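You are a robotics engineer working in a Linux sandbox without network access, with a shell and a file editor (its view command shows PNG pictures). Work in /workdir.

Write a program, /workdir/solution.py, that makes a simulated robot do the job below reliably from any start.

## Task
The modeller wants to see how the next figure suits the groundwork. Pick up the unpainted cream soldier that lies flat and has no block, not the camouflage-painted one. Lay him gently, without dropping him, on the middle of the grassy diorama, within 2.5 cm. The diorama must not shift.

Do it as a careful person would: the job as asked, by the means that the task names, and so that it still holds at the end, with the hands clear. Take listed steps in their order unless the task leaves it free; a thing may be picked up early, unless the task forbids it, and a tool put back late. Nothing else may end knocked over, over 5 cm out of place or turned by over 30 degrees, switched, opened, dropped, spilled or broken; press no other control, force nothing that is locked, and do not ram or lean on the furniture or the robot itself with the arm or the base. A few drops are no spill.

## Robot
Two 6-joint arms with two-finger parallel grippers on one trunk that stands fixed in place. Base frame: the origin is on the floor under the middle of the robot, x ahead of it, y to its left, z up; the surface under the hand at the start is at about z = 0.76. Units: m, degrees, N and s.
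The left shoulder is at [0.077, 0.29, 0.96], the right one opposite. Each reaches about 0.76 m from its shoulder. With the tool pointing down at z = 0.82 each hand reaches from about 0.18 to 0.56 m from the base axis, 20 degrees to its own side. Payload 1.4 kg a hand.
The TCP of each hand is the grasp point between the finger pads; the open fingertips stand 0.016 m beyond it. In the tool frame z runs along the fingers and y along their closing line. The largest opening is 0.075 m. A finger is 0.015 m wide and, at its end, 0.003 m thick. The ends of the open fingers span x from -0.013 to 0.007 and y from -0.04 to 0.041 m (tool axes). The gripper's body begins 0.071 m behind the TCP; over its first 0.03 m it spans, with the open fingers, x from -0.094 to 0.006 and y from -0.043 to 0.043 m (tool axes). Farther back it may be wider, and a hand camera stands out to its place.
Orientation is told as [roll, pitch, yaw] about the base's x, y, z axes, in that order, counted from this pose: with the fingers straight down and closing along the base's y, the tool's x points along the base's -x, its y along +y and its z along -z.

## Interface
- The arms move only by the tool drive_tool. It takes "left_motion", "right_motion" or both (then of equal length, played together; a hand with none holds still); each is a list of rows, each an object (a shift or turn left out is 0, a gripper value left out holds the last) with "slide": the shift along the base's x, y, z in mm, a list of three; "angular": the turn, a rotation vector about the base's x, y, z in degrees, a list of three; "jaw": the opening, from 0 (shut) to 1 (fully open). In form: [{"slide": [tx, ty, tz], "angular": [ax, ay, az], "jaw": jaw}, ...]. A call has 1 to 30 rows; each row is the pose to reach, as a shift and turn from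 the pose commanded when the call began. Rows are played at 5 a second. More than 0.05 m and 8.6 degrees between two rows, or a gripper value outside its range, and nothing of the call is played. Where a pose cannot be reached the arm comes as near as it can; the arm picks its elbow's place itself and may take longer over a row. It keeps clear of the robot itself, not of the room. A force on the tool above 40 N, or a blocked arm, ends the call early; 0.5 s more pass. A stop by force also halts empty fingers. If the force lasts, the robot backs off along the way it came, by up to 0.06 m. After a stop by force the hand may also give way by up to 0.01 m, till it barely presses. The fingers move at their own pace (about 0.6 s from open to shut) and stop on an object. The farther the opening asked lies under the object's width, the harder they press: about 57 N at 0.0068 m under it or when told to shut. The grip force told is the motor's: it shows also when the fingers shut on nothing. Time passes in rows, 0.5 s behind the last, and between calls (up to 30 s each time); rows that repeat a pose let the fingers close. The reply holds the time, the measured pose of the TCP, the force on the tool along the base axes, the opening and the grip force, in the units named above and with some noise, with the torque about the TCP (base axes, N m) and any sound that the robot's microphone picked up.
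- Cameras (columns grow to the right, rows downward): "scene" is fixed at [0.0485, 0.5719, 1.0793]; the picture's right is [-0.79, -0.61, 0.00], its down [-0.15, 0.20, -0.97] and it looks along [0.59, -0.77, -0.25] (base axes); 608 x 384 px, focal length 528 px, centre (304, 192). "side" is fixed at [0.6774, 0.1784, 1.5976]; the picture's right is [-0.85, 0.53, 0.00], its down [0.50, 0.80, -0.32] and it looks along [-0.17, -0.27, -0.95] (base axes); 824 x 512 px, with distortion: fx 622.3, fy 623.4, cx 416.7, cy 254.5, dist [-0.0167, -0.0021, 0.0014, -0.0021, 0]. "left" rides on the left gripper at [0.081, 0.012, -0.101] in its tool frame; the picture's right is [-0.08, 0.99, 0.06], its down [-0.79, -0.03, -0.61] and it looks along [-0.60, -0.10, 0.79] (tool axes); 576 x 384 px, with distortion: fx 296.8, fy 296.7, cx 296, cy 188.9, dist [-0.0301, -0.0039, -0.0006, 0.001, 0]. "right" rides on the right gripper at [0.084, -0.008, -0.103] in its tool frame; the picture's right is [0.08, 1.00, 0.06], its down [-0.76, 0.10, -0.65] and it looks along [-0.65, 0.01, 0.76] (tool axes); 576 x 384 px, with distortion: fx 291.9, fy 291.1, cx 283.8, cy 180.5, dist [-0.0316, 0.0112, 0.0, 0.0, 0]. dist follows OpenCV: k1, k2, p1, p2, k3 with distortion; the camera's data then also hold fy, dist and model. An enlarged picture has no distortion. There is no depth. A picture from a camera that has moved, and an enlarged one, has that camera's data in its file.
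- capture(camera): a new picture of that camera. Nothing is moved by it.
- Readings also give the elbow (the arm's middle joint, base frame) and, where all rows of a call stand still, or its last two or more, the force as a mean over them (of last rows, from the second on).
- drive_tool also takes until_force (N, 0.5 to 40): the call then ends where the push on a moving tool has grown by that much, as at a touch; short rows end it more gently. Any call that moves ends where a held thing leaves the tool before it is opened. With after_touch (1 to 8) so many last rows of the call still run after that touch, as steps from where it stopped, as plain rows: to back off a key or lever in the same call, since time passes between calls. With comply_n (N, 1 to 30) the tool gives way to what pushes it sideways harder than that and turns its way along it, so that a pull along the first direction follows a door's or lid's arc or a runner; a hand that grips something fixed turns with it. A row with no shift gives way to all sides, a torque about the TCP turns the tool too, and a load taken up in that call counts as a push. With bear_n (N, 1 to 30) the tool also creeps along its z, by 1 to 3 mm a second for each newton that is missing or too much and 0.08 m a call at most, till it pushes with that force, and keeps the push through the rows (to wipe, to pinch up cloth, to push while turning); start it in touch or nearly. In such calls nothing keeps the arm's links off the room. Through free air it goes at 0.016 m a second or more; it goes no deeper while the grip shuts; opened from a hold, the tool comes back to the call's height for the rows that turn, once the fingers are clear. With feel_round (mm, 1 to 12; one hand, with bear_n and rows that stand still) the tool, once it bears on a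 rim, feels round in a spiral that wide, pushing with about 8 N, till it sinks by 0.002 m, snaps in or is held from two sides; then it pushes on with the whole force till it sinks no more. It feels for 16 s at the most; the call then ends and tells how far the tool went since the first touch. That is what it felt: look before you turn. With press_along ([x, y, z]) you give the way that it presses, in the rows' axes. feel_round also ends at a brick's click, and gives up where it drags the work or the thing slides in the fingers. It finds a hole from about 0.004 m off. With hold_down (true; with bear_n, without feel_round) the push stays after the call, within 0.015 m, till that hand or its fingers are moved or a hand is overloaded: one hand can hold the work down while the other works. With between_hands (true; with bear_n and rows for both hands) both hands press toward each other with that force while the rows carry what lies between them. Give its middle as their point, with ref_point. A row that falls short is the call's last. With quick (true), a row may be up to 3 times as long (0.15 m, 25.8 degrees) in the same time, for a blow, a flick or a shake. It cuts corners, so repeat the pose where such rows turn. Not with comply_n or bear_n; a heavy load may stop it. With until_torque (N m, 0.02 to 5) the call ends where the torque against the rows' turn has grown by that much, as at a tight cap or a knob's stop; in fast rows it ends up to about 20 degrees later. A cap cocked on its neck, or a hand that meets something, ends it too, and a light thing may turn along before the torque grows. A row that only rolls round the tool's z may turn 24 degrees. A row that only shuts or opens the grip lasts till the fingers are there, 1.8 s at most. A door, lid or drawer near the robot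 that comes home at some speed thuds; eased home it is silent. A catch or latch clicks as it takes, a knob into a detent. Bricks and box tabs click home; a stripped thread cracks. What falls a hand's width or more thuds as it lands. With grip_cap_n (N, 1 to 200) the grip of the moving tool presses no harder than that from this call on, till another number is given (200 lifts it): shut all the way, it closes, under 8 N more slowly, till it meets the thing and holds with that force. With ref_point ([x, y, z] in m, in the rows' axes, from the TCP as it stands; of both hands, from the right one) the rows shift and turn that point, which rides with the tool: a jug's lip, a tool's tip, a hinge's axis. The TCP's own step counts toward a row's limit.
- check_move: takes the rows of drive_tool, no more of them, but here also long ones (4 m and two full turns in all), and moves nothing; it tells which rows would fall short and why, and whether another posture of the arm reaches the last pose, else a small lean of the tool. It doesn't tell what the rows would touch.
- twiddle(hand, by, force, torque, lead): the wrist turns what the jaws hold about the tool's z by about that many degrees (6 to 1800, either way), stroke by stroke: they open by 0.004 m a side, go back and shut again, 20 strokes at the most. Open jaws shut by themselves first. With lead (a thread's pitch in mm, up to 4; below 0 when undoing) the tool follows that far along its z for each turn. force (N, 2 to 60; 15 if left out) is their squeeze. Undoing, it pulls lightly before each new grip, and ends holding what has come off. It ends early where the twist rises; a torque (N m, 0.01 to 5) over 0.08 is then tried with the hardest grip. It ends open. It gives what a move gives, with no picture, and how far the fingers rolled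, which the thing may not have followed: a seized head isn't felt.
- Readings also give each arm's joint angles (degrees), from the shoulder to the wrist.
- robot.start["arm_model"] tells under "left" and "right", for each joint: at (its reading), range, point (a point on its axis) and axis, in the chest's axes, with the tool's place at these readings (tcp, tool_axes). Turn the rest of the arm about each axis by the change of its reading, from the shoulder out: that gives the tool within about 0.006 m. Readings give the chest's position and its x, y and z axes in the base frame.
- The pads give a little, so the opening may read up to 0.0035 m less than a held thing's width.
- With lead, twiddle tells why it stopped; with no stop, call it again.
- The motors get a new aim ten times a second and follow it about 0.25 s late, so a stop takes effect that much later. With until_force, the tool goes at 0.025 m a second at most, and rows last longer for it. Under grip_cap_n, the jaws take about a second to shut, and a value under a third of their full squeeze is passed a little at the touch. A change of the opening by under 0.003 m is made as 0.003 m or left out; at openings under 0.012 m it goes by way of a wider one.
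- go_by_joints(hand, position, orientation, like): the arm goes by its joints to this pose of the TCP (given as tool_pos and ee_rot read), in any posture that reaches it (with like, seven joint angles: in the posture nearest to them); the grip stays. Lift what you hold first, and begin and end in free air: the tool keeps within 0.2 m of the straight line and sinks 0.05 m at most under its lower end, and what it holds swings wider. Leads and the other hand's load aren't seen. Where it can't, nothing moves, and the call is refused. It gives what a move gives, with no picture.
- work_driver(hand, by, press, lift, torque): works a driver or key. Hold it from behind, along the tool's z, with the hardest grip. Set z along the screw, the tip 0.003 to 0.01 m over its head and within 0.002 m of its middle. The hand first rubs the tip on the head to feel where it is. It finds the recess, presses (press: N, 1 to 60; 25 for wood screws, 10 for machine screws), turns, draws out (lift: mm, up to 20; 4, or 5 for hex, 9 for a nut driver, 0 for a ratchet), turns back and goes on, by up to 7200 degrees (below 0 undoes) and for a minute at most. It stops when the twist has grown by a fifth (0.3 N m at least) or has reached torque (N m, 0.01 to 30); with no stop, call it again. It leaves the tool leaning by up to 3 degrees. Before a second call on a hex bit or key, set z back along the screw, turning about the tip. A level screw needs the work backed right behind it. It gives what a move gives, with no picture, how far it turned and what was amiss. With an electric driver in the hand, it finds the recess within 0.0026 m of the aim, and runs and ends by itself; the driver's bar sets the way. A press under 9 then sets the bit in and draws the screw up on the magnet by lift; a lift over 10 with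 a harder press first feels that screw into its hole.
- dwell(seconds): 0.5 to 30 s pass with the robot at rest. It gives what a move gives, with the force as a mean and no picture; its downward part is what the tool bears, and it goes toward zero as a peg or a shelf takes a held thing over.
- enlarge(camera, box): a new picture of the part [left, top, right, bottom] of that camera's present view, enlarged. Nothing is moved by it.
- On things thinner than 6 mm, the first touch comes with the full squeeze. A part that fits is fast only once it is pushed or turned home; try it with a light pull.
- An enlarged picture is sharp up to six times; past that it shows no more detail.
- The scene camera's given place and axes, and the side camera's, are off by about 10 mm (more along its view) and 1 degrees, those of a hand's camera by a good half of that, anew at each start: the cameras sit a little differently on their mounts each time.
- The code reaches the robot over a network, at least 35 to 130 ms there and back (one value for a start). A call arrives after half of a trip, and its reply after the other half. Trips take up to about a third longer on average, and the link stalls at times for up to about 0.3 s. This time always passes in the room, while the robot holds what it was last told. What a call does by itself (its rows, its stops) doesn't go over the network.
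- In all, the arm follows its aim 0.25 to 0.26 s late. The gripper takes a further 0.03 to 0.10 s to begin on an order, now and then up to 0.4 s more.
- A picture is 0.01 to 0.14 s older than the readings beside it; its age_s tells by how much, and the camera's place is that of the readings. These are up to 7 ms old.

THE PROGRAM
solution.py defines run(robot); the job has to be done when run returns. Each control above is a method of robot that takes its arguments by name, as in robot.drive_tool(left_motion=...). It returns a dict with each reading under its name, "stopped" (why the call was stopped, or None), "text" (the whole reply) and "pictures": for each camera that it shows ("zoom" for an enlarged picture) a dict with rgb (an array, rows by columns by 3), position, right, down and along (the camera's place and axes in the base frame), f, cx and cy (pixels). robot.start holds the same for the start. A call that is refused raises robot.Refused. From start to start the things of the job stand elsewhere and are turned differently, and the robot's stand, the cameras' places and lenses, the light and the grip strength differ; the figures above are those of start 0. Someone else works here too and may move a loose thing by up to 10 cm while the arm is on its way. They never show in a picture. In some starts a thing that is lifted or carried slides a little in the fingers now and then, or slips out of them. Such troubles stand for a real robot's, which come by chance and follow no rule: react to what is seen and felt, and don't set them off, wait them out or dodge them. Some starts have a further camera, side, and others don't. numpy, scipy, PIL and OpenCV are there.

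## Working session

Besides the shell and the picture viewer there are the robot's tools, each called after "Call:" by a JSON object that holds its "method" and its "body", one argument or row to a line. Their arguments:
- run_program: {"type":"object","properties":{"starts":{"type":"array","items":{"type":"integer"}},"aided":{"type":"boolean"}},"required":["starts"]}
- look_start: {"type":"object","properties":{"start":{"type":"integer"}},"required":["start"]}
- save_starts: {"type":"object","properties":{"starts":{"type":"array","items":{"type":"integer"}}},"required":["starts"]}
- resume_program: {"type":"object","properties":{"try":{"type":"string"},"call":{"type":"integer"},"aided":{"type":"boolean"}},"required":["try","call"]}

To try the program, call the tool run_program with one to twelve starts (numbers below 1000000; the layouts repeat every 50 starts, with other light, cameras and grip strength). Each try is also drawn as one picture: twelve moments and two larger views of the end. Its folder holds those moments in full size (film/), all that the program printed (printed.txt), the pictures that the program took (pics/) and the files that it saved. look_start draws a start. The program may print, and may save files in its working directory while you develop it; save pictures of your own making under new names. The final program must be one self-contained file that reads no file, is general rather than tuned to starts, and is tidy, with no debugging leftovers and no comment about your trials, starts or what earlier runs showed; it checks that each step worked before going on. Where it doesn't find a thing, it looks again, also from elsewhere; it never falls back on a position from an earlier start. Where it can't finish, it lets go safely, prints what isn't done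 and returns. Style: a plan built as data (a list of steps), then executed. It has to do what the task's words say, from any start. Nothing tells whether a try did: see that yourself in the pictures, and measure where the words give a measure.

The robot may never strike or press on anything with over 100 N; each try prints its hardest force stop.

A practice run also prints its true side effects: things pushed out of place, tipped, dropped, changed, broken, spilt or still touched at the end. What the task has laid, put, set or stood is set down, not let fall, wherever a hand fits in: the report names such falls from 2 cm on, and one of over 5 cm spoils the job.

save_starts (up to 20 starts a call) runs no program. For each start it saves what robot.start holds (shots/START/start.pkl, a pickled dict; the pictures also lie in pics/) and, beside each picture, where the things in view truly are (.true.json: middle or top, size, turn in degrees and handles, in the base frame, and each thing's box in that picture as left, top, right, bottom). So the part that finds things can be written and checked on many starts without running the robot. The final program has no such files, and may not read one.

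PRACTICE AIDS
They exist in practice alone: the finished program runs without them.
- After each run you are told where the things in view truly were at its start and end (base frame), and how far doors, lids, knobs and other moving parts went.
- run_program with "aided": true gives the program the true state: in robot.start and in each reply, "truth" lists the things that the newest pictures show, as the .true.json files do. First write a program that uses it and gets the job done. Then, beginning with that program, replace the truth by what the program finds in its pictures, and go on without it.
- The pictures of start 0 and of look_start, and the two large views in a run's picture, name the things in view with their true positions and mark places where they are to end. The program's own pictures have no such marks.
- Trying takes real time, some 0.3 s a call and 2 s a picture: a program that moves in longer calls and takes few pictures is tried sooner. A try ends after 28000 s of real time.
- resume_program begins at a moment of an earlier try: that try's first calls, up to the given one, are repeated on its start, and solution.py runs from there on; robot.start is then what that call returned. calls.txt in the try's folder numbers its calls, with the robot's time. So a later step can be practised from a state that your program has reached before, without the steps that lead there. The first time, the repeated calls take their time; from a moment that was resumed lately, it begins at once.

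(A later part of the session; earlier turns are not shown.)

Call:
{"method": "run_program", "body": {
  "starts": [200,216,220,202],
  "aided": true
}}

```text
start 200: the program ran to its end; ended at 275 s after 145 calls; force stops 1, the hardest at 40 N; side effects: none; picture: runs/010_start200/film.png
truly, at the start (base frame, m): unpainted figurine middle [0.657, -0.081, 0.768], turned -93.0 degrees; grassy diorama middle [0.616, 0.11, 0.771], turned 86.0 degrees; decal water dish middle [0.497, -0.368, 0.773], turned -75.0 degrees; sand decal sheet middle [0.638, -0.173, 0.763], its own corners [[0.576, -0.112, 0.763], [0.566, -0.219, 0.763], [0.702, -0.232, 0.763], [0.711, -0.141, 0.763]], 100% lying open; green decal sheet middle [0.664, -0.188, 0.764], its own corners [[0.596, -0.117, 0.765], [0.584, -0.242, 0.765], [0.732, -0.257, 0.764], [0.745, -0.132, 0.764]], 100% lying open; blue paper towel middle [0.669, -0.039, 0.763], its own corners [[0.572, 0.248, 0.763], [0.518, -0.301, 0.763], [0.748, -0.324, 0.763], [0.831, 0.223, 0.763]], 100% lying open; water warmer switch middle [0.511, -0.48, 0.782], turned to -7.0 degrees (shut -7.0, open 7.0)
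truly, at the end (base frame, m): unpainted figurine middle [0.617, 0.111, 0.782], turned -121.0 degrees; grassy diorama middle [0.62, 0.112, 0.771], turned 86.0 degrees; decal water dish middle [0.497, -0.368, 0.773], turned -75.0 degrees; sand decal sheet middle [0.638, -0.173, 0.763], its own corners [[0.576, -0.112, 0.763], [0.566, -0.218, 0.763], [0.702, -0.232, 0.763], [0.711, -0.141, 0.763]], 100% lying open; green decal sheet middle [0.664, -0.188, 0.764], its own corners [[0.596, -0.117, 0.765], [0.584, -0.242, 0.765], [0.732, -0.257, 0.764], [0.745, -0.132, 0.764]], 100% lying open; blue paper towel middle [0.669, -0.039, 0.763], its own corners [[0.573, 0.248, 0.763], [0.518, -0.301, 0.763], [0.748, -0.324, 0.763], [0.832, 0.222, 0.763]], 100% lying open
truly, parts that move: water warmer switch turns from -7 (shut) to 7 (open) degrees: -7 at the start, -7 to -7 on the way, -7 at the end; tank crew box lid turns from 0 (shut) to 170 (open) degrees: -0 at the start, -0 to -0 on the way, -0 at the end
Could not yet carry him over the diorama: the view over the diorama does not match the survey.
Could not yet see him lie on the middle: he is 2.2 cm from the middle and has yet to be laid on it.
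Could not yet grip him at the hips: stopped in row 1 (left hand): the force on the tool passed its limit at 40
The soldier lies 0.3 cm from the middle of the diorama. cpu 73

start 216: the program ran to its end; ended at 127 s after 58 calls; force stops 0; side effects: none; picture: runs/010_start216/film.png
truly, at the start (base frame, m): unpainted figurine middle [0.585, -0.103, 0.769], turned -83.0 degrees; grassy diorama middle [0.577, 0.117, 0.771], turned -88.0 degrees; sand decal sheet middle [0.581, -0.198, 0.764], its own corners [[0.511, -0.148, 0.764], [0.518, -0.254, 0.764], [0.654, -0.245, 0.764], [0.649, -0.154, 0.764]], 100% lying open; blue paper towel middle [0.59, -0.06, 0.764], its own corners [[0.448, 0.207, 0.764], [0.484, -0.343, 0.764], [0.715, -0.328, 0.764], [0.708, 0.224, 0.764]], 100% lying open; green decal sheet middle [0.609, -0.208, 0.764], its own corners [[0.531, -0.149, 0.765], [0.539, -0.275, 0.765], [0.688, -0.265, 0.765], [0.68, -0.14, 0.765]], 100% lying open; red round paint brush middle [0.523, 0.286, 0.763], turned 4.0 degrees; decal water dish middle [0.471, -0.417, 0.774], turned -117.0 degrees; blue mop dusting brush middle [0.521, 0.311, 0.765], turned 4.0 degrees; black flat pigment brush middle [0.519, 0.336, 0.764], turned 3.0 degrees; yellow liner brush middle [0.499, 0.361, 0.763], turned 3.0 degrees; camouflaged figurine middle [0.672, -0.119, 0.795], turned -126.0 degrees; green craft mat middle [0.666, -0.028, 0.762], turned -86.0 degrees
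truly, at the end (base frame, m): unpainted figurine middle [0.577, 0.105, 0.782], turned -59.0 degrees; grassy diorama middle [0.577, 0.116, 0.771], turned -88.0 degrees; sand decal sheet middle [0.581, -0.198, 0.764], its own corners [[0.511, -0.147, 0.764], [0.518, -0.254, 0.764], [0.654, -0.245, 0.764], [0.649, -0.154, 0.764]], 100% lying open; blue paper towel middle [0.59, -0.06, 0.764], its own corners [[0.448, 0.207, 0.764], [0.484, -0.343, 0.764], [0.715, -0.328, 0.764], [0.708, 0.224, 0.764]], 100% lying open; red round paint brush middle [0.523, 0.286, 0.763], turned 4.0 degrees; green decal sheet middle [0.609, -0.208, 0.764], its own corners [[0.531, -0.149, 0.766], [0.539, -0.275, 0.765], [0.688, -0.265, 0.765], [0.68, -0.14, 0.765]], 100% lying open; black flat pigment brush middle [0.519, 0.336, 0.764], turned 3.0 degrees; yellow liner brush middle [0.499, 0.361, 0.763], turned 3.0 degrees; blue mop dusting brush middle [0.521, 0.311, 0.765], turned 4.0 degrees; camouflaged figurine middle [0.672, -0.119, 0.795], turned -126.0 degrees; decal water dish middle [0.471, -0.417, 0.774], turned -117.0 degrees; green craft mat middle [0.666, -0.028, 0.762], turned -86.0 degrees; tank crew box lid middle [0.751, -0.153, 0.872], turned to -0.0 degrees (shut 0.0, open 170.0); right turret hatch middle [0.576, 0.46, 0.829], turned to -0.0 degrees (shut 0.0, open 110.0)
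truly, parts that move: right turret hatch turns from 0 (shut) to 110 (open) degrees: -0 at the start, -0 to -0 on the way, -0 at the end; tank turret turns from 0 (shut) to 90 (open) degrees: -0 at the start, -0 to -0 on the way, -0 at the end; tank crew box lid turns from 0 (shut) to 170 (open) degrees: -0 at the start, -0 to -0 on the way, -0 at the end; left turret hatch turns from 0 (shut) to 110 (open) degrees: -0 at the start, -0 to -0 on the way, -0 at the end
The soldier lies 1.0 cm from the middle of the diorama. cpu 37

start 220: the program ran to its end; ended at 129 s after 61 calls; force stops 0; side effects: none; picture: runs/010_start220/film.png
truly, at the start (base frame, m): unpainted figurine middle [0.504, -0.164, 0.763], turned -94.0 degrees; grassy diorama middle [0.481, 0.022, 0.766], turned -118.0 degrees; water warmer switch middle [0.351, -0.561, 0.777], turned to -7.0 degrees (shut -7.0, open 7.0); decal water dish middle [0.398, -0.456, 0.768], turned -104.0 degrees; water warmer middle [0.397, -0.592, 0.765], turned -97.0 degrees; red round paint brush middle [0.513, 0.231, 0.758], turned -6.0 degrees; blue paper towel middle [0.517, -0.122, 0.758], its own corners [[0.425, 0.166, 0.758], [0.361, -0.382, 0.758], [0.591, -0.409, 0.758], [0.684, 0.136, 0.758]], 100% lying open; blue mop dusting brush middle [0.516, 0.255, 0.759], turned -7.0 degrees; black flat pigment brush middle [0.518, 0.28, 0.758], turned -8.0 degrees; green craft mat middle [0.597, -0.105, 0.756], turned -97.0 degrees; mixing cup middle [0.522, -0.454, 0.773], turned -88.0 degrees; yellow liner brush middle [0.528, 0.322, 0.757], turned -20.0 degrees; camouflaged figurine middle [0.587, -0.195, 0.79], turned -136.0 degrees; sand decal sheet middle [0.483, -0.256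, 0.759], its own corners [[0.423, -0.194, 0.759], [0.41, -0.3, 0.759], [0.547, -0.316, 0.759], [0.557, -0.225, 0.759]], 100% lying open; square beech plinth middle [0.422, -0.738, 0.766], turned -129.0 degrees; dark earth jar lid middle [0.678, -0.069, 0.795], turned -90.0 degrees
truly, at the end (base frame, m): unpainted figurine middle [0.48, 0.01, 0.777], turned -55.0 degrees; grassy diorama middle [0.481, 0.022, 0.766], turned -118.0 degrees; blue paper towel middle [0.517, -0.122, 0.758], its own corners [[0.425, 0.166, 0.758], [0.361, -0.382, 0.758], [0.591, -0.409, 0.758], [0.684, 0.136, 0.758]], 100% lying open; sand decal sheet middle [0.483, -0.256, 0.759], its own corners [[0.423, -0.194, 0.759], [0.41, -0.3, 0.759], [0.547, -0.316, 0.759], [0.557, -0.225, 0.759]], 100% lying open; green decal sheet middle [0.509, -0.271, 0.759], its own corners [[0.442, -0.199, 0.76], [0.428, -0.324, 0.76], [0.576, -0.342, 0.759], [0.591, -0.217, 0.759]], 100% lying open; camouflaged figurine middle [0.587, -0.195, 0.79], turned -136.0 degrees; tank crew box lid middle [0.658, -0.243, 0.871], turned to -0.0 degrees (shut 0.0, open 170.0); green craft mat middle [0.597, -0.105, 0.756], turned -97.0 degrees; red round paint brush middle [0.513, 0.231, 0.758], turned -6.0 degrees; black flat pigment brush middle [0.518, 0.28, 0.758], turned -8.0 degrees; blue mop dusting brush middle [0.516, 0.255, 0.759], turned -7.0 degrees; rust jar lid middle [0.662, -0.154, 0.795], turned -95.0 degrees; dry mud jar lid middle [0.671, -0.115, 0.795], turned -100.0 degrees; tank crew box middle [0.66, -0.243, 0.815], turned -111.0 degrees; yellow liner brush middle [0.528, 0.322, 0.757], turned -20.0 degrees; dark earth jar lid middle [0.678, -0.069, 0.795], turned -90.0 degrees
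truly, parts that move: water warmer switch turns from -7 (shut) to 7 (open) degrees: -7 at the start, -7 to -7 on the way, -7 at the end; tank crew box lid turns from 0 (shut) to 170 (open) degrees: -0 at the start, -0 to -0 on the way, -0 at the end
The soldier lies 1.0 cm from the middle of the diorama. cpu 38

start 202: the program ran to its end; ended at 133 s after 63 calls; force stops 0; side effects: none; picture: runs/010_start202/film.png
truly, at the start (base frame, m): unpainted figurine middle [0.553, -0.01, 0.763], turned -81.0 degrees; grassy diorama middle [0.494, 0.21, 0.766], turned 137.0 degrees; red round paint brush middle [0.449, 0.374, 0.758], turned 7.0 degrees; sand decal sheet middle [0.553, -0.105, 0.759], its own corners [[0.481, -0.058, 0.759], [0.493, -0.164, 0.759], [0.629, -0.149, 0.759], [0.619, -0.058, 0.759]], 100% lying open; blue mop dusting brush middle [0.469, 0.401, 0.759], turned 6.0 degrees; black flat pigment brush middle [0.466, 0.426, 0.758], turned 5.0 degrees; green decal sheet middle [0.582, -0.113, 0.759], its own corners [[0.501, -0.059, 0.76], [0.515, -0.184, 0.76], [0.664, -0.167, 0.76], [0.649, -0.042, 0.76]], 100% lying open; blue paper towel middle [0.556, 0.033, 0.758], its own corners [[0.401, 0.293, 0.758], [0.463, -0.255, 0.758], [0.693, -0.229, 0.758], [0.66, 0.323, 0.758]], 100% lying open; decal water dish middle [0.47, -0.33, 0.768], turned -57.0 degrees; yellow liner brush middle [0.405, 0.468, 0.757], turned -8.0 degrees; camouflaged figurine middle [0.64, -0.022, 0.79], turned -123.0 degrees; green craft mat middle [0.63, 0.069, 0.756], turned -84.0 degrees; dark earth jar lid middle [0.701, 0.122, 0.795], turned -77.0 degrees; mixing cup middle [0.603, -0.329, 0.773], turned -124.0 degrees; dark earth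 pigment jar middle [0.702, 0.122, 0.774], turned -77.0 degrees; softener cap middle [0.725, 0.194, 0.806], turned -81.0 degrees
truly, at the end (base frame, m): unpainted figurine middle [0.493, 0.208, 0.776], turned -107.0 degrees; grassy diorama middle [0.494, 0.211, 0.766], turned 137.0 degrees; sand decal sheet middle [0.553, -0.105, 0.759], its own corners [[0.481, -0.058, 0.759], [0.493, -0.164, 0.759], [0.629, -0.149, 0.759], [0.619, -0.058, 0.759]], 100% lying open; decal water dish middle [0.47, -0.33, 0.768], turned -57.0 degrees; green decal sheet middle [0.582, -0.113, 0.759], its own corners [[0.501, -0.059, 0.76], [0.515, -0.184, 0.76], [0.664, -0.167, 0.76], [0.649, -0.042, 0.76]], 100% lying open; red round paint brush middle [0.449, 0.374, 0.758], turned 7.0 degrees; blue paper towel middle [0.556, 0.033, 0.758], its own corners [[0.401, 0.293, 0.758], [0.463, -0.255, 0.758], [0.693, -0.229, 0.758], [0.66, 0.323, 0.758]], 100% lying open; camouflaged figurine middle [0.64, -0.022, 0.79], turned -123.0 degrees; blue mop dusting brush middle [0.469, 0.401, 0.759], turned 6.0 degrees; black flat pigment brush middle [0.466, 0.426, 0.758], turned 5.0 degrees; tank crew box lid middle [0.721, -0.051, 0.865], turned to -0.0 degrees (shut 0.0, open 170.0); yellow liner brush middle [0.405, 0.468, 0.757], turned -8.0 degrees; mixing cup middle [0.603, -0.329, 0.773], turned -124.0 degrees; water warmer switch middle [0.494, -0.432, 0.777], turned to -7.0 degrees (shut -7.0, open 7.0)
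truly, parts that move: water warmer switch turns from -7 (shut) to 7 (open) degrees: -7 at the start, -7 to -7 on the way, -7 at the end; tank crew box lid turns from 0 (shut) to 170 (open) degrees: -0 at the start, -0 to -0 on the way, -0 at the end
The soldier lies 0.1 cm from the middle of the diorama. cpu 37
```

```bash
cd /workdir && python rep.py 010 | cut -c1-600; for s in 200 216 220 202; do grep -A1 "^touch gap" runs/010_start$s/out.txt | grep -v '^--' | tr -d '\n' | sed 's/  */ /g'; echo; done
```

```text
010_start200 ['r42/0', 'r42/0', 'l28/-10', 'l32/-10', 'l28/-10', 'l32/-10'] like ['0.86', '0.86', '0.86', '0.80', '0.77', '0.76', '0.80', '0.77'] grip [('0.0126', '[2.8 2.1 2.7]'), ('0.0112', '[1.8 1.4 3.5]')] overs 1 t(0.2,0.9) t(-0.,-0.4) t(0.2,0.3) t(-0.,0.6) release [ 1. -2. -3.] release [-1. -1. -1.] off [-3. -1.] moved {'grassy diorama': [4.0, 2.0, 0.0]}
010_start202 ['l28/-10', 'l32/0'] like ['0.82', '0.83'] grip [('0.0135', '[-0.6  0.1  3.6]')] overs 1 t(-0.3,0.6) t(-0.1,0.3) release [ 0. -1. -1.] off [-1. -3.] moved {'grassy diorama': [0.0, 1.0, 0.0]}
010_start216 ['r42/0', 'r42/0'] like ['0.85', '0.86'] grip [('0.0145', '[-2.1 -0.8  2.3]')] overs 1 t(-0.1,0.5) t(0.7,1.6) release [ 0. -1. -1.] off [  0. -11.] moved {'grassy diorama': [0.0, -1.0, 0.0]}
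010_start220 ['r28/0', 'r28/0'] like ['0.82', '0.82'] grip [('0.0155', '[-0.8 -0.6  3. ]')] overs 1 t(-0.4,0.6) t(0.9,1.7) release [ 0.  0. -1.] off [ -1. -12.] moved {}
touch gap, lag [[ 0.9 -1.2 -0.6 -2. -0.7 -0.9 -1. -1.3 0.2] [ 0. 0.7 0.2 0.9 0.7 0.4 0.9 0.6 0.9]]touch gap, lag [[ 2.3 -0. ] [ 0. -0.4]]touch gap, lag [[ 1.9 -1.2 -1.3 0.2] [ 0. 0.7 0.5 0.3]]touch gap, lag [[ 1.6 -0.6 -0.9 -0.7 -0. ] [ 0. 0.9 0.6 0.3 0.6]]
touch gap, lag [[ 1.5 -0.1] [ 0. 0.5]]touch gap, lag [[2. 1.1 1.2 1.3 0.7] [0. 0.5 0.9 0.6 1.6]]
touch gap, lag [[ 2. -0.4] [ 0. 0.6]]touch gap, lag [[1.5 1.4 0.7 0.8 1. 0.7 0.9] [0. 0.5 1. 0.9 1.2 1.3 1.7]]
touch gap, lag [[ 1.8 -0.6 -0.3] [ 0. 1.2 0.6]]touch gap, lag [[ 0.9 -0.8 -0.7 -0.6 -0.1] [ 0. 0.8 0.4 0.1 0.3]]
```

```bash
cd /workdir && ls && cat mk.sh && wc -l src/*.py && cat src/a_head.py src/b_view.py
```

```text
all.pkl
collect.py
common.py
debug_tail.py
dev.py
exp_base.py
kin.py
mk.sh
pics
rep.py
runs
shots
solution.py
src
start0
t_ba.py
t_calls.py
t_cmd.py
t_creep.py
t_desc.py
t_dio.py
t_fric.py
t_fric2.py
t_gap.py
t_pics.py
t_route.py
t_shape.py
t_show.py
t_sol.py
t_surv.py
tips.py
v
#!/bin/bash
cd /workdir; cat src/*.py > dev.py
if [ "$1" = final ]; then grep -v '#DBG' dev.py > solution.py; else cat dev.py debug_tail.py > solution.py; fi
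python -c "import solution"
  150 src/a_head.py
  222 src/b_view.py
   67 src/c_find.py
   94 src/d_soldier.py
   54 src/e_route.py
  114 src/f_hand.py
  230 src/g_job.py
  931 total
"""Lay the unpainted soldier on the middle of the grassy diorama.

The arms' readings are centimetres and degrees off, so every hand camera is
first matched to its own fingertips, and all pictures are tied together by what
they show of the bench. The plan is a list of steps; each step checks its result.
"""
from dataclasses import dataclass, replace
from typing import Callable

import cv2
import numpy as np
from scipy import ndimage, optimize
from scipy.spatial.transform import Rotation

HANDS = ("right", "left")
SIDE = {"left": 1.0, "right": -1.0}
OTHER = {"left": "right", "right": "left"}
UP = np.array([0.0, 0.0, 1.0])
POINTING_DOWN = np.diag([-1.0, 1.0, -1.0])
JOINTS = [0, 1, 3, 4, 5, 6]              # the third reading is no real joint
LEAST_ELBOW = 36.0                       # a straighter elbow is hard to steer
FULL_OPENING = 0.075
TIP = np.array([0.004, 0.0, 0.016])      # camera-side corner of the fingertips, tool axes
FRICTION = np.array([0.2, 0.68, 0.38, 0.3, 0.27, 0.35])       # degrees that each joint trails its command
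DRIFT = 0.002                            # so far a sinking hand drifts away from its shoulder

BENCH_HEIGHT = 0.763                     # first guess, refined from the pictures
GRASS_HEIGHT = 0.013                     # the diorama's top over the bench
RIM_HEIGHT = 0.0095
DIORAMA_SIZE = (0.255, 0.182)
BODY_HEIGHT = 0.005                      # the lying soldier's outline over the surface
GRIP_HEIGHT = 0.004                      # TIP over the surface: the fingers must not drag what he lies on
HOVER_HEIGHT = 0.038                     # low, so that a slip is no long fall
LEANS = (28, 32, 36, 39, 42)             # with much more, the hand camera would touch the bench
GRIP_FORCE = 15
FINGER_BOX = [118, 80, 458, 307]         # the part of a hand camera's picture that shows the fingertips
LEAST_TIES = 15                          # marks that a view has to share with the others
PATIENCE = 10                            # failed steps before giving up
LIKENESS = 0.7                           # how well the soldier's outline has to fit
ON_THE_MIDDLE = 0.018                    # the 2.5 cm asked for, less what the pictures may be off

# Hand poses as (x, y, z, yaw, lean). Each later pair is for looking again from elsewhere.
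BARE_SPOTS = [{"left": (0.245, 0.20, 0.915, 0, -5), "right": (0.245, -0.20, 0.915, 0, -5)},
              {"left": (0.27, 0.30, 0.90, 0, -5), "right": (0.27, -0.10, 0.90, 0, -5)},
              {"left": (0.30, 0.12, 0.88, 0, -10), "right": (0.30, -0.28, 0.88, 0, -10)}]
LOOKOUTS = [{"left": (0.31, 0.20, 1.075, 0, 16), "right": (0.35, -0.13, 1.035, 0, 15)},
            {"left": (0.32, 0.14, 1.04, -20, 14), "right": (0.33, -0.24, 1.03, 15, 20)},
            {"left": (0.25, 0.24, 1.03, -10, 12), "right": (0.25, -0.12, 1.00, 5, 6)}]

# The soldier on his back as strokes (start, end, radius) in mm: along him towards the head, and across.
STROKES = [((-28, -5.7), (0, -3.6), 2.4), ((-28, 5.5), (0, 2.2), 2.5),          # legs
           ((2, -1), (16, -0.5), 5.2), ((22, 0.6), (26, 0.8), 3.2),             # trunk and head
           ((-2, 6.8), (14, 5.3), 2.0),                                         # hanging arm
           ((18, -4.5), (17.5, -13), 2.7), ((17.5, -13), (28, -19), 2.0)]       # raised arm


class StepFailed(Exception):
    """A step did not have the result that the next one needs."""


def turn(vector):
    return Rotation.from_rotvec(vector).as_matrix()


def turn_between(target, source):
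    return Rotation.from_matrix(target @ np.swapaxes(source, -1, -2)).as_rotvec()


def tool_axes(yaw, lean):
    """Tool axes with a level closing line and the fingers leaning out towards yaw."""
    return Rotation.from_euler("ZY", np.stack(np.broadcast_arrays(yaw, -lean), axis=-1), degrees=True).as_matrix() @ POINTING_DOWN


def heading(vector):
    return np.degrees(np.arctan2(vector[1], vector[0]))


def towards(yaw):
    return np.array([np.cos(np.radians(yaw)), np.sin(np.radians(yaw)), 0.0])


def level_distance(here, there):
    return np.linalg.norm((here - there)[:2])


def read_pose(reading, hand):
    """The fingertips' place and the tool's axes as the motors tell them."""
    axes = Rotation.from_euler("xyz", reading[hand + "_ee_rot"], degrees=True).as_matrix() @ POINTING_DOWN
    return np.array(reading[hand + "_tool_pos"]) + axes @ TIP, axes


def read_joints(reading, hand):
    return np.array(reading[hand + "_joint angles"])[JOINTS]


class Arm:
    """Kinematics of one arm, up to its fingertips."""

    ERRORS = 18

    def __init__(self, start, hand):
        model = start["arm_model"][hand]
        chest, chest_axes = np.array(start["chest position"]), np.array(start["chest axes"])
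        self.at = np.array(model["at"])[JOINTS]
        self.limits = np.array(model["range"])[JOINTS]
        self.points = chest + np.array(model["point"])[JOINTS] @ chest_axes
        self.hinges = np.array(model["axis"])[JOINTS] @ chest_axes
        self.axes = (np.array(model["tool_axes"]) @ chest_axes).T
        self.tip = chest + np.array(model["tcp"]) @ chest_axes + self.axes @ TIP

    def forward(self, joints):
        """Fingertips, tool axes, and how both move with each joint (turn over shift). Takes many postures, too."""
        axes, shift, hinges, points = turn(np.zeros_like(joints[..., :3])), 0, [], []
        for hinge, point, angle in zip(self.hinges, self.points, np.radians(joints - self.at).T):
            hinges.append(axes @ hinge)
            points.append(axes @ point + shift)
            axes = axes @ turn(np.multiply.outer(angle, hinge))
            shift = points[-1] - axes @ point
        tip = axes @ self.tip + shift
        jacobian = np.concatenate([hinges, np.cross(hinges, tip - np.array(points))], axis=-1)
        return tip, axes @ self.axes, np.moveaxis(jacobian, 0, -1)

    def solve(self, tip, axes, elbow=LEAST_ELBOW):
        """The joint angles that come nearest to a pose, and whether they reach it. Takes many poses, too."""
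        low, high = self.limits[:, 0] + 3.0, self.limits[:, 1] - 3.0
        low[2] = elbow
        joints = np.clip(self.at, low, high) * np.ones_like(tip[..., :1])
        for _ in range(25):
            here, tool, jacobian = self.forward(joints)
            miss = np.concatenate([turn_between(axes, tool), tip - here], axis=-1)
            back = np.swapaxes(jacobian, -1, -2)
            pull = (back @ miss[..., None])[..., 0]
            back = back * np.where(pull > 0, joints < high, joints > low)[..., None]
            step = np.linalg.solve(back @ np.swapaxes(back, -1, -2) + 1e-5 * np.eye(6), back @ miss[..., None])
            joints = np.clip(joints + np.clip(np.degrees(step[..., 0]), -15, 15), low, high)
        return joints, np.linalg.norm(miss, axis=-1) < 0.0005

    def error_modes(self, joints):
        """How the tool moves by one standard deviation of each joint's offset, its sag, and the mount."""
        _, axes, jacobian = self.forward(joints)
        lever = (jacobian[3:].T + np.cross(jacobian[:3].T, -0.13 * axes[:, 2]))[:, 2]
        mount = np.kron(np.diag([np.radians(0.7), 0.002]), axes)
        return np.hstack([jacobian * np.radians(1.5), jacobian * lever * np.radians([0, 3, 5, 15, 15, 0]), mount])

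    def play_modes(self, joints):
        """The same for what changes from one move to the next: mostly the joints' play."""
        play = self.forward(joints)[2] * np.radians([0.6, 0.25, 0.25, 0.4, 0.4, 0.4])
        return np.linalg.cholesky(play @ play.T + np.diag([0.003 ** 2] * 3 + [0.001 ** 2] * 3))


def camera_axes(picture):
    return np.column_stack([picture["right"], picture["down"], picture["along"]])


def camera_matrix(picture):
    return np.array([[picture["f"], 0, picture["cx"]], [0, picture["f"], picture["cy"]], [0, 0, 1.0]])


def camera_offset(hand, shut, opened):
    """How far the hand camera sits from its told place (tool axes), from where the fingertips show."""
    picture = opened["pictures"]["zoom"]
    before, after = (np.log(cv2.GaussianBlur(r["pictures"]["zoom"]["rgb"].astype(np.float32), (0, 0), 1) + 12)
                     for r in (shut, opened))
    change = after - before
    change -= np.median(change[:len(change) // 5], axis=(0, 1))
    changed = ndimage.binary_opening(np.linalg.norm(change, axis=2) > 0.35, np.ones((3, 3)))
    labels, _ = ndimage.label(changed)
    rows, columns = np.nonzero(changed & (np.bincount(labels.ravel()) > 1200)[labels])
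    tip, axes = read_pose(opened, hand)
    camera = axes.T @ (picture["position"] - tip)
    to_tool = axes.T @ camera_axes(picture) @ np.linalg.inv(camera_matrix(picture))
    rays = np.column_stack([columns, rows, np.ones(len(rows))]) @ to_tool.T
    rays *= np.hypot(camera[0], camera[2]) / np.hypot(rays[:, 0], rays[:, 2])[:, None]
    outward = rays @ np.cross([0, 1, 0], -camera / np.linalg.norm(camera))
    half = opened[hand + "_opening"] / 2 + 0.001
    ends = []
    for side in (-1, 0, 1):
        finger = np.abs(rays[:, 1] + camera[1] - side * half) < half / 2
        if not finger.any():
            return None
        ends.append(rays[finger & (outward > outward[finger].max() - 0.0008)].mean(axis=0))
    first, middle, last = ends
    offset = -(first + last) * half / (last[1] - first[1]) - camera
    crooked = max(np.linalg.norm(middle - (first + last) / 2), np.linalg.norm((last - first)[[0, 2]]) / 2)
    return offset if crooked < 0.002 and np.linalg.norm(offset) < 0.03 else None


class View:
    """One picture from a hand camera. Its twist is the turn and shift from the read pose to the true one."""

    def __init__(self, reading, hand, offset):
        picture = reading["pictures"]["zoom"]
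        self.hand, self.rgb, self.matrix = hand, picture["rgb"], camera_matrix(picture)
        self.joints = read_joints(reading, hand)
        self.tip, self.tool = read_pose(reading, hand)
        self.boom = picture["position"] + self.tool @ offset - self.tip
        self.read_axes = camera_axes(picture)
        self.set_twist(np.zeros(6))
        self.clear = self.past_fingers(reading[hand + "_opening"])

    def set_twist(self, twist):
        self.twist = twist
        self.axes = turn(twist[:3]) @ self.read_axes
        self.position = self.tip + twist[3:] + turn(twist[:3]) @ self.boom

    def pixels(self, points):
        seen = (points - self.position) @ self.axes @ self.matrix.T
        return seen[..., :2] / np.maximum(seen[..., 2:], 1e-3)

    def points(self, pixels, height):
        """Where the pixels' rays come down to that height."""
        rays = np.column_stack([pixels, np.ones(len(pixels))]) @ (self.axes @ np.linalg.inv(self.matrix)).T
        return self.position + rays * ((height - self.position[2]) / rays[:, 2])[:, None]

    def past_fingers(self, opening):
        """Mask of the pixels that the hand's own fingers leave free."""
        finger = np.array([[0.001, -0.001, 0.001], [0.001, 0.005, 0.001], [-0.014, -0.001, 0.001],
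                           [0.003, -0.001, -0.07], [0.003, 0.034, -0.07], [-0.09, -0.001, -0.07]])
        clear = np.ones(self.rgb.shape[:2], np.uint8)
        for side in (-1, 1):
            corners = self.tip + ((finger + [0, opening / 2, 0]) * [1, side, 1]) @ self.tool.T
            cv2.fillConvexPoly(clear, cv2.convexHull(np.int32(self.pixels(corners))), 0)
        return clear

    def from_above(self, grid):
        """The picture redrawn on a level grid of points, and the mask of those that it shows."""
        pixels = self.pixels(grid).astype(np.float32)
        shown = cv2.remap(self.clear, pixels, None, cv2.INTER_NEAREST) > 0
        return cv2.remap(self.rgb, pixels, None, cv2.INTER_LINEAR, borderMode=cv2.BORDER_REPLICATE), shown


def level_grid(low, high, height, step):
    """Points at one height; x grows with the column, y with the row."""
    x, y = np.meshgrid(np.arange(low[0], high[0], step), np.arange(low[1], high[1], step))
    return np.dstack([x, y, np.full_like(x, height)])


WORK_AREA = (np.array([0.26, -0.45]), np.array([0.84, 0.50]))


class Bench:
    """All views, tied together by the marks that they share; tells the bench's height and the arms' errors."""

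    def __init__(self, arms):
        self.arms = arms
        self.views, self.ties = [], []
        self.unknowns = np.zeros(1 + 2 * Arm.ERRORS)
        self.diorama = self.pins = None

    @property
    def height(self):
        return BENCH_HEIGHT + 0.01 * self.unknowns[0]

    @staticmethod
    def arm_part(hand):
        first = 1 + HANDS.index(hand) * Arm.ERRORS
        return slice(first, first + Arm.ERRORS)

    def arm_twist(self, hand, joints):
        return self.arms[hand].error_modes(joints) @ self.unknowns[self.arm_part(hand)]

    def hand_twist(self, hand, joints):
        """The arm's twist, with the play that its latest view showed."""
        latest = [view for view in self.views if view.hand == hand][-1:]
        return self.arm_twist(hand, joints) + sum(view.twist - self.arm_twist(hand, view.joints) for view in latest)

    def solve(self, hand, tip, axes):
        """The joint readings at which the hand truly has this pose (or poses), and whether the arm gets there."""
        arm = self.arms[hand]
        place = tip.reshape(-1, 3).mean(axis=0)
        typical = axes if axes.ndim == 2 else tool_axes(heading(place - arm.points[0]), LEANS[-1])
        twist = self.hand_twist(hand, arm.solve(place, typical)[0])
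        return arm.solve(tip - twist[3:], turn(-twist[:3]) @ axes)

    def pin_diorama(self, diorama, view):
        """Fix the diorama to the view that shows it, so that it follows when that view is adjusted."""
        self.diorama = diorama
        self.pins = view, view.pixels(diorama.middle + np.outer([0, 0.1], towards(diorama.yaw)))

    def add(self, view):
        """Take a view in and return how many marks tie it to the others."""
        view.set_twist(self.arm_twist(view.hand, view.joints))
        self.unknowns = np.append(self.unknowns, np.zeros(6))
        view.modes = np.zeros((6, len(self.unknowns)))
        view.modes[:, self.arm_part(view.hand)] = self.arms[view.hand].error_modes(view.joints)
        view.modes[:, -6:] = self.arms[view.hand].play_modes(view.joints)
        view.marks, view.looks = self.find_marks(view)
        ties = [tie for tie in (self.tie(view, other) for other in self.views) if tie]
        self.views.append(view)
        self.ties += ties
        if ties:
            self.adjust()
        return sum(len(tie[1]) for tie in ties)

    def find_marks(self, view):
        grid = level_grid(*WORK_AREA, self.height, 0.0005)
        image, shown = view.from_above(grid)
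        away = grid - view.position
        shown &= np.hypot(away[..., 0], away[..., 1]) < -3.0 * away[..., 2]
        grey = cv2.pyrDown(cv2.cvtColor(image, cv2.COLOR_RGB2GRAY))
        mask = ndimage.binary_erosion(shown[::2, ::2], iterations=4).astype(np.uint8)
        sift = cv2.SIFT_create(contrastThreshold=0.012, enable_precise_upscale=True)
        spots = {key.pt: key for key in sift.detect(grey, mask)}
        keys = sorted(spots.values(), key=lambda key: -key.response)[:2500]
        for key in keys:
            key.angle = 0
        if len(keys) < 8:
            return np.zeros((0, 2)), np.zeros((0, 128), np.float32)
        keys, looks = sift.compute(grey, keys)
        places = grid[0, 0] + 0.001 * np.array([(*key.pt, 0) for key in keys])
        return view.pixels(places), np.sqrt(looks / (looks.sum(axis=1, keepdims=True) + 1e-6))

    def tie(self, view, other):
        """The marks that two views share, as (view, its pixels, other, its pixels), or None."""
        if min(len(view.marks), len(other.marks)) < 8:
            return None
        here, there = (v.points(v.marks, self.height)[:, :2].astype(np.float32) for v in (view, other))
        unlike = 1 - view.looks @ other.looks.T
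        unlike[np.hypot(here[:, :1] - there[:, 0], here[:, 1:] - there[:, 1]) > 0.11] = 1
        best, mine = unlike.argmin(axis=1), np.arange(len(here))
        nearest, second = np.partition(unlike, 1, axis=1)[:, :2].T
        mine = mine[(nearest < 0.72 * second) & (nearest < 0.15) & (unlike.argmin(axis=0)[best] == mine)]
        if len(mine) < 10:
            return None
        _, agree = cv2.findHomography(here[mine] * 1000, there[best[mine]] * 1000, cv2.RANSAC, 6.0)
        mine = mine[agree.ravel() > 0]
        return (view, view.marks[mine], other, other.marks[best[mine]]) if len(mine) >= 10 else None

    def ground(self, points):
        """Height of the surface under each point, and how uneven it is there."""
        on_grass = self.diorama.depth(points) > 0 if self.diorama else np.zeros(points.shape[:-1], bool)
        return self.height + GRASS_HEIGHT * on_grass, np.where(on_grass, 0.003, 0.0015)

    def landing(self, view, pixels, heights):
        """Where rays land, their slopes, and how the landing and the view's scale move with the unknowns."""
        modes = np.pad(view.modes, ((0, 0), (0, len(self.unknowns) - view.modes.shape[1])))
        modes[5, 0] = -0.01
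        points = view.points(pixels, heights)
        rays = points - view.position
        slopes = rays[:, :2] / rays[:, 2:]
        slide = np.concatenate([np.tile(np.eye(2), (len(points), 1, 1)), -slopes[:, :, None]], axis=2)
        by_twist = np.concatenate([np.cross((points - view.tip)[:, None], slide), slide], axis=2)
        growth = np.r_[np.cross(view.boom, UP), UP] @ modes / (view.position[2] - self.height)
        return points[:, :2], slopes, by_twist @ modes, growth

    def adjust(self):
        """Robust least squares: shared marks have to land on the same spot."""
        for tolerance in (40, 15, 6, 3, 2, 1.5, 1.5, 1.5):
            normal, pull = np.eye(len(self.unknowns)), -self.unknowns
            for view, pixels, other, other_pixels in self.ties:
                heights, uneven = self.ground(other.points(other_pixels, self.height + GRASS_HEIGHT))
                here, there = self.landing(view, pixels, heights), self.landing(other, other_pixels, heights)
                miss, parallax, change = (a - b for a, b in zip(here[:3], there[:3]))
                change -= miss[:, :, None] * (here[3] + there[3]) / 2       # a shrunken scene is no better fit
                parallax *= uneven[:, None]
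                spread = 0.0007 ** 2 * np.eye(2) + parallax[:, :, None] * parallax[:, None]
                whiten = np.linalg.inv(np.linalg.cholesky(spread))
                miss, change = whiten @ miss[:, :, None], whiten @ change
                weight = min(1, 30 / len(miss)) / (1 + (miss ** 2).sum(axis=1, keepdims=True) / tolerance ** 2) ** 2
                weighted = (weight * change).reshape(-1, len(pull)).T
                normal = normal + weighted @ change.reshape(-1, len(pull))
                pull = pull - weighted @ miss.ravel()
            self.unknowns = self.unknowns + np.linalg.solve(normal, pull)
            for view in self.views:
                view.set_twist(view.modes @ self.unknowns[:view.modes.shape[1]])
            if self.pins:
                view, pixels = self.pins
                middle, ahead = view.points(pixels, self.height + GRASS_HEIGHT)
                self.diorama = Diorama(middle, heading(ahead - middle))
```

```bash
cd /workdir && cat src/c_find.py src/d_soldier.py
```

```text
@dataclass
class Diorama:
    middle: np.ndarray
    yaw: float
    size: tuple = DIORAMA_SIZE

    def depth(self, points):
        """How far inside the outline the points lie; below zero outside."""
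        away = points - self.middle
        along, across = np.abs(away @ towards(self.yaw)), np.abs(away @ towards(self.yaw + 90))
        return np.minimum(self.size[0] / 2 - along, self.size[1] / 2 - across)


def ramp(values, low, high):
    return np.clip((values - low) / (high - low), 0, 1)


def grass_evidence(image):
    """From +1 for mottled ochre to -1 for anything else; dark ruts and the dark rim count as neither."""
    colour = np.log(cv2.GaussianBlur(image.astype(np.float32), (0, 0), 0.7) + 8)
    red, green, blue = cv2.split(colour)
    ochre = ramp(red - green, 0.02, 0.12) * ramp(green - blue, 0.25, 0.45)
    mottled = ramp(np.sqrt(np.abs(cv2.cornerMinEigenVal(red, 5))), 0.012, 0.028)
    grass = ochre * mottled
    if not (grass > 0.5).any():
        return -np.ones_like(grass)
    lit = ramp(green - np.median(green[grass > 0.5]), -0.5, -0.2)
    return np.maximum(lit, ramp(green - red, 0.1, 0.3)) * (2 * grass - 1)


def find_diorama(view, height):
    """The grassy rectangle in a view, or None."""
    step = 0.002
    grid = level_grid(WORK_AREA[0] - 0.04, WORK_AREA[1] + 0.04, height + RIM_HEIGHT, step / 2)
    image, shown = view.from_above(grid)
    grid, shown = grid[::2, ::2], shown[::2, ::2]
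    evidence = grass_evidence(cv2.pyrDown(image)) * shown
    patch = level_grid([-0.18, -0.18], [0.181, 0.181], 0, step)
    fits = []
    for yaw in range(0, 180, 6):
        depth = Diorama(np.zeros(3), yaw).depth(patch)
        outline = 2 * ramp(depth, -0.004, 0.004) - ramp(depth, -0.022, -0.018) - 0.6 * ramp(depth, 0.018, 0.022)
        match = cv2.filter2D(evidence, -1, outline, borderType=cv2.BORDER_CONSTANT)
        fits.append((match.max(), *(grid.reshape(-1, 3)[match.argmax(), :2] / step), yaw, 0, 0))

    def placed(values):
        return Diorama(np.r_[values[:2] * step, height + GRASS_HEIGHT], values[2], DIORAMA_SIZE + values[3:] * step)

    def misfit(values):
        covered = ramp(placed(values).depth(grid[shown]), -0.003, 0.003)
        return covered @ (0.5 - np.maximum(evidence[shown], 0)) + 0.3 * values[3:] @ values[3:]

    guess = np.array(max(fits)[1:])
    diorama = placed(optimize.minimize(misfit, guess, method="Nelder-Mead", options=simplex(guess, [2] * 5)).x)
    diorama.scale = np.mean(diorama.size / np.array(DIORAMA_SIZE)) #DBG
    depth = diorama.depth(grid)
    inside, around = depth > 0, (depth < 0) & (depth > -0.02)
    if shown[inside].mean() < 0.5:
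        return None
    diorama.stats = (shown[inside].mean(), evidence[inside & shown].mean(), evidence[around & shown].mean()); diorama.dbg = (cv2.pyrDown(image), evidence, depth) #DBG
    return diorama if evidence[inside & shown].mean() > 0.25 and evidence[around & shown].mean() < -0.2 else None


def simplex(guess, steps):
    return {"initial_simplex": np.vstack([guess, guess + np.diag(steps)]), "xatol": 0.1, "fatol": np.inf}


@dataclass
class Soldier:
    hips: np.ndarray        # on the surface under him
    yaw: float              # from feet to head
    face: int               # 1 on his back, -1 on his front
    size: float = 1.0
    likeness: float = 0.0

    @property
    def axes(self):
        return self.size * np.array([towards(self.yaw), self.face * towards(self.yaw + 90), UP])

    @property
    def middle(self):
        return self.hips - 0.003 * self.axes[1]


def soldier_shape(places):
    """His outline on places given in his own axes, and the weights of him and his near surroundings."""
    outside = np.inf
    for start, end, radius in STROKES:
        stroke, away = np.subtract(end, start), 1000 * places[..., :2] - start
        along = np.clip(away @ stroke / (stroke @ stroke), 0, 1)
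        outside = np.minimum(outside, np.linalg.norm(away - along[..., None] * stroke, axis=-1) - radius)
    return ramp(-outside, -1, 1), ramp(-outside, -11, -7)


def soldier_cues(image, view):
    """Three layers: warmth (sets him off from the towel), paleness (from all else), and 1 where it may be cream."""
    red, green, blue = cv2.split(np.log(image.astype(np.float32) + 20))
    white = np.log(np.percentile(view.rgb.min(axis=2), 99) + 20)
    cream = (blue > white - 0.8) & (np.abs(red - blue - 0.25) < 0.4) & (np.abs(green - (red + blue) / 2) < 0.17)
    return np.dstack([(red - blue) / 0.012, (blue - white) / 0.08, cream]).astype(np.float32)


def soldier_guesses(view, bench, low, high, count):
    """The spots of that area that look most like the soldier."""
    step = 0.0018
    grid = level_grid(low, high, bench.height, step / 2)
    grid[..., 2] = bench.ground(grid)[0] + BODY_HEIGHT
    image, shown = view.from_above(grid)
    grid, shown = grid[::2, ::2], shown[::2, ::2, None].astype(np.float32)
    cues = soldier_cues(cv2.pyrDown(image), view) * shown
    patch = level_grid([-0.045, -0.045], [0.0451, 0.0451], 0, step)
    poses = [(yaw, face) for yaw in range(-180, 180, 15) for face in (1, -1)]

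    def averages(kernel, *layers):
        seen, *sums = (np.atleast_3d(cv2.filter2D(layer, -1, kernel / kernel.sum(), borderType=cv2.BORDER_CONSTANT))
                       for layer in (shown, *layers))
        return [values / np.maximum(seen, 0.01) * (seen > 0.6) for values in sums]

    fits = []
    for pose in poses:
        shape, weights = soldier_shape(patch @ Soldier(np.zeros(3), *pose).axes.T)
        (inside,), (mean, square) = averages(shape, cues), averages(weights, cues[..., :2], cues[..., :2] ** 2)
        contrast = (inside[..., :2] - mean) / np.sqrt(np.abs(square - mean ** 2) + 1) * (square > 0)
        fits.append(contrast.max(axis=2) * ramp(inside[..., 2], 0.4, 0.6))
    best, pose = np.max(fits, axis=0), np.argmax(fits, axis=0)
    peaks = zip(*np.nonzero((best > 0.5) & (best == ndimage.maximum_filter(best, 25))))
    return [Soldier(grid[at] - BODY_HEIGHT * UP, *poses[pose[at]], likeness=best[at])
            for at in sorted(peaks, key=lambda at: -best[at])[:count]]


def fit_soldier(view, guess):
    """The outline that fits best near the guess; its likeness is zero unless it shows and is filled with cream."""
    step = 0.0008
    grid = level_grid(guess.hips - 0.06, guess.hips + 0.06, guess.hips[2] + BODY_HEIGHT, step / 2)
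    image, shown = view.from_above(grid)
    layers = np.dstack([soldier_cues(cv2.pyrDown(image), view), shown[::2, ::2]])
    places = level_grid([-0.042, -0.032], [0.042, 0.021], 0, step)
    shape, weights = (values.ravel() for values in soldier_shape(places))

    def placed(values, yaw, face):
        soldier = Soldier(guess.hips + np.r_[values[:2], 0] * 0.002, yaw + 4 * values[2], face,
                          1 + 0.15 * np.tanh(values[3] / 4))
        pixels = ((places @ soldier.axes + soldier.hips - grid[0, 0])[..., :2] / step).astype(np.float32)
        *cues, cream, seen = cv2.remap(layers, pixels, None, cv2.INTER_LINEAR).reshape(-1, 4).T
        spread = np.cov([shape, *cues], aweights=weights * (seen > 0.99) + 1e-9)
        likeness = np.max(spread[0, 1:] / np.sqrt((spread[0, 0] + 1e-6) * (spread.diagonal()[1:] + 1)))
        soldier.likeness = likeness * (np.average(cream * seen, weights=shape) > 0.65)
        soldier.dbg = cv2.remap(cv2.pyrDown(image), pixels, None, cv2.INTER_LINEAR), shape.reshape(places.shape[:2]), np.average(cream * seen, weights=shape), likeness #DBG
        return -likeness, soldier

    def fitted(*pose):
        return placed(optimize.minimize(lambda values: placed(values, *pose)[0], np.zeros(4), method="Nelder-Mead",
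                                        options=simplex(np.zeros(4), np.ones(4))).x, *pose)[1]

    return most_alike(fitted(guess.yaw + about, face) for about in (0, 180) for face in (1, -1))


def most_alike(soldiers):
    return max(soldiers, key=lambda soldier: soldier.likeness)
```

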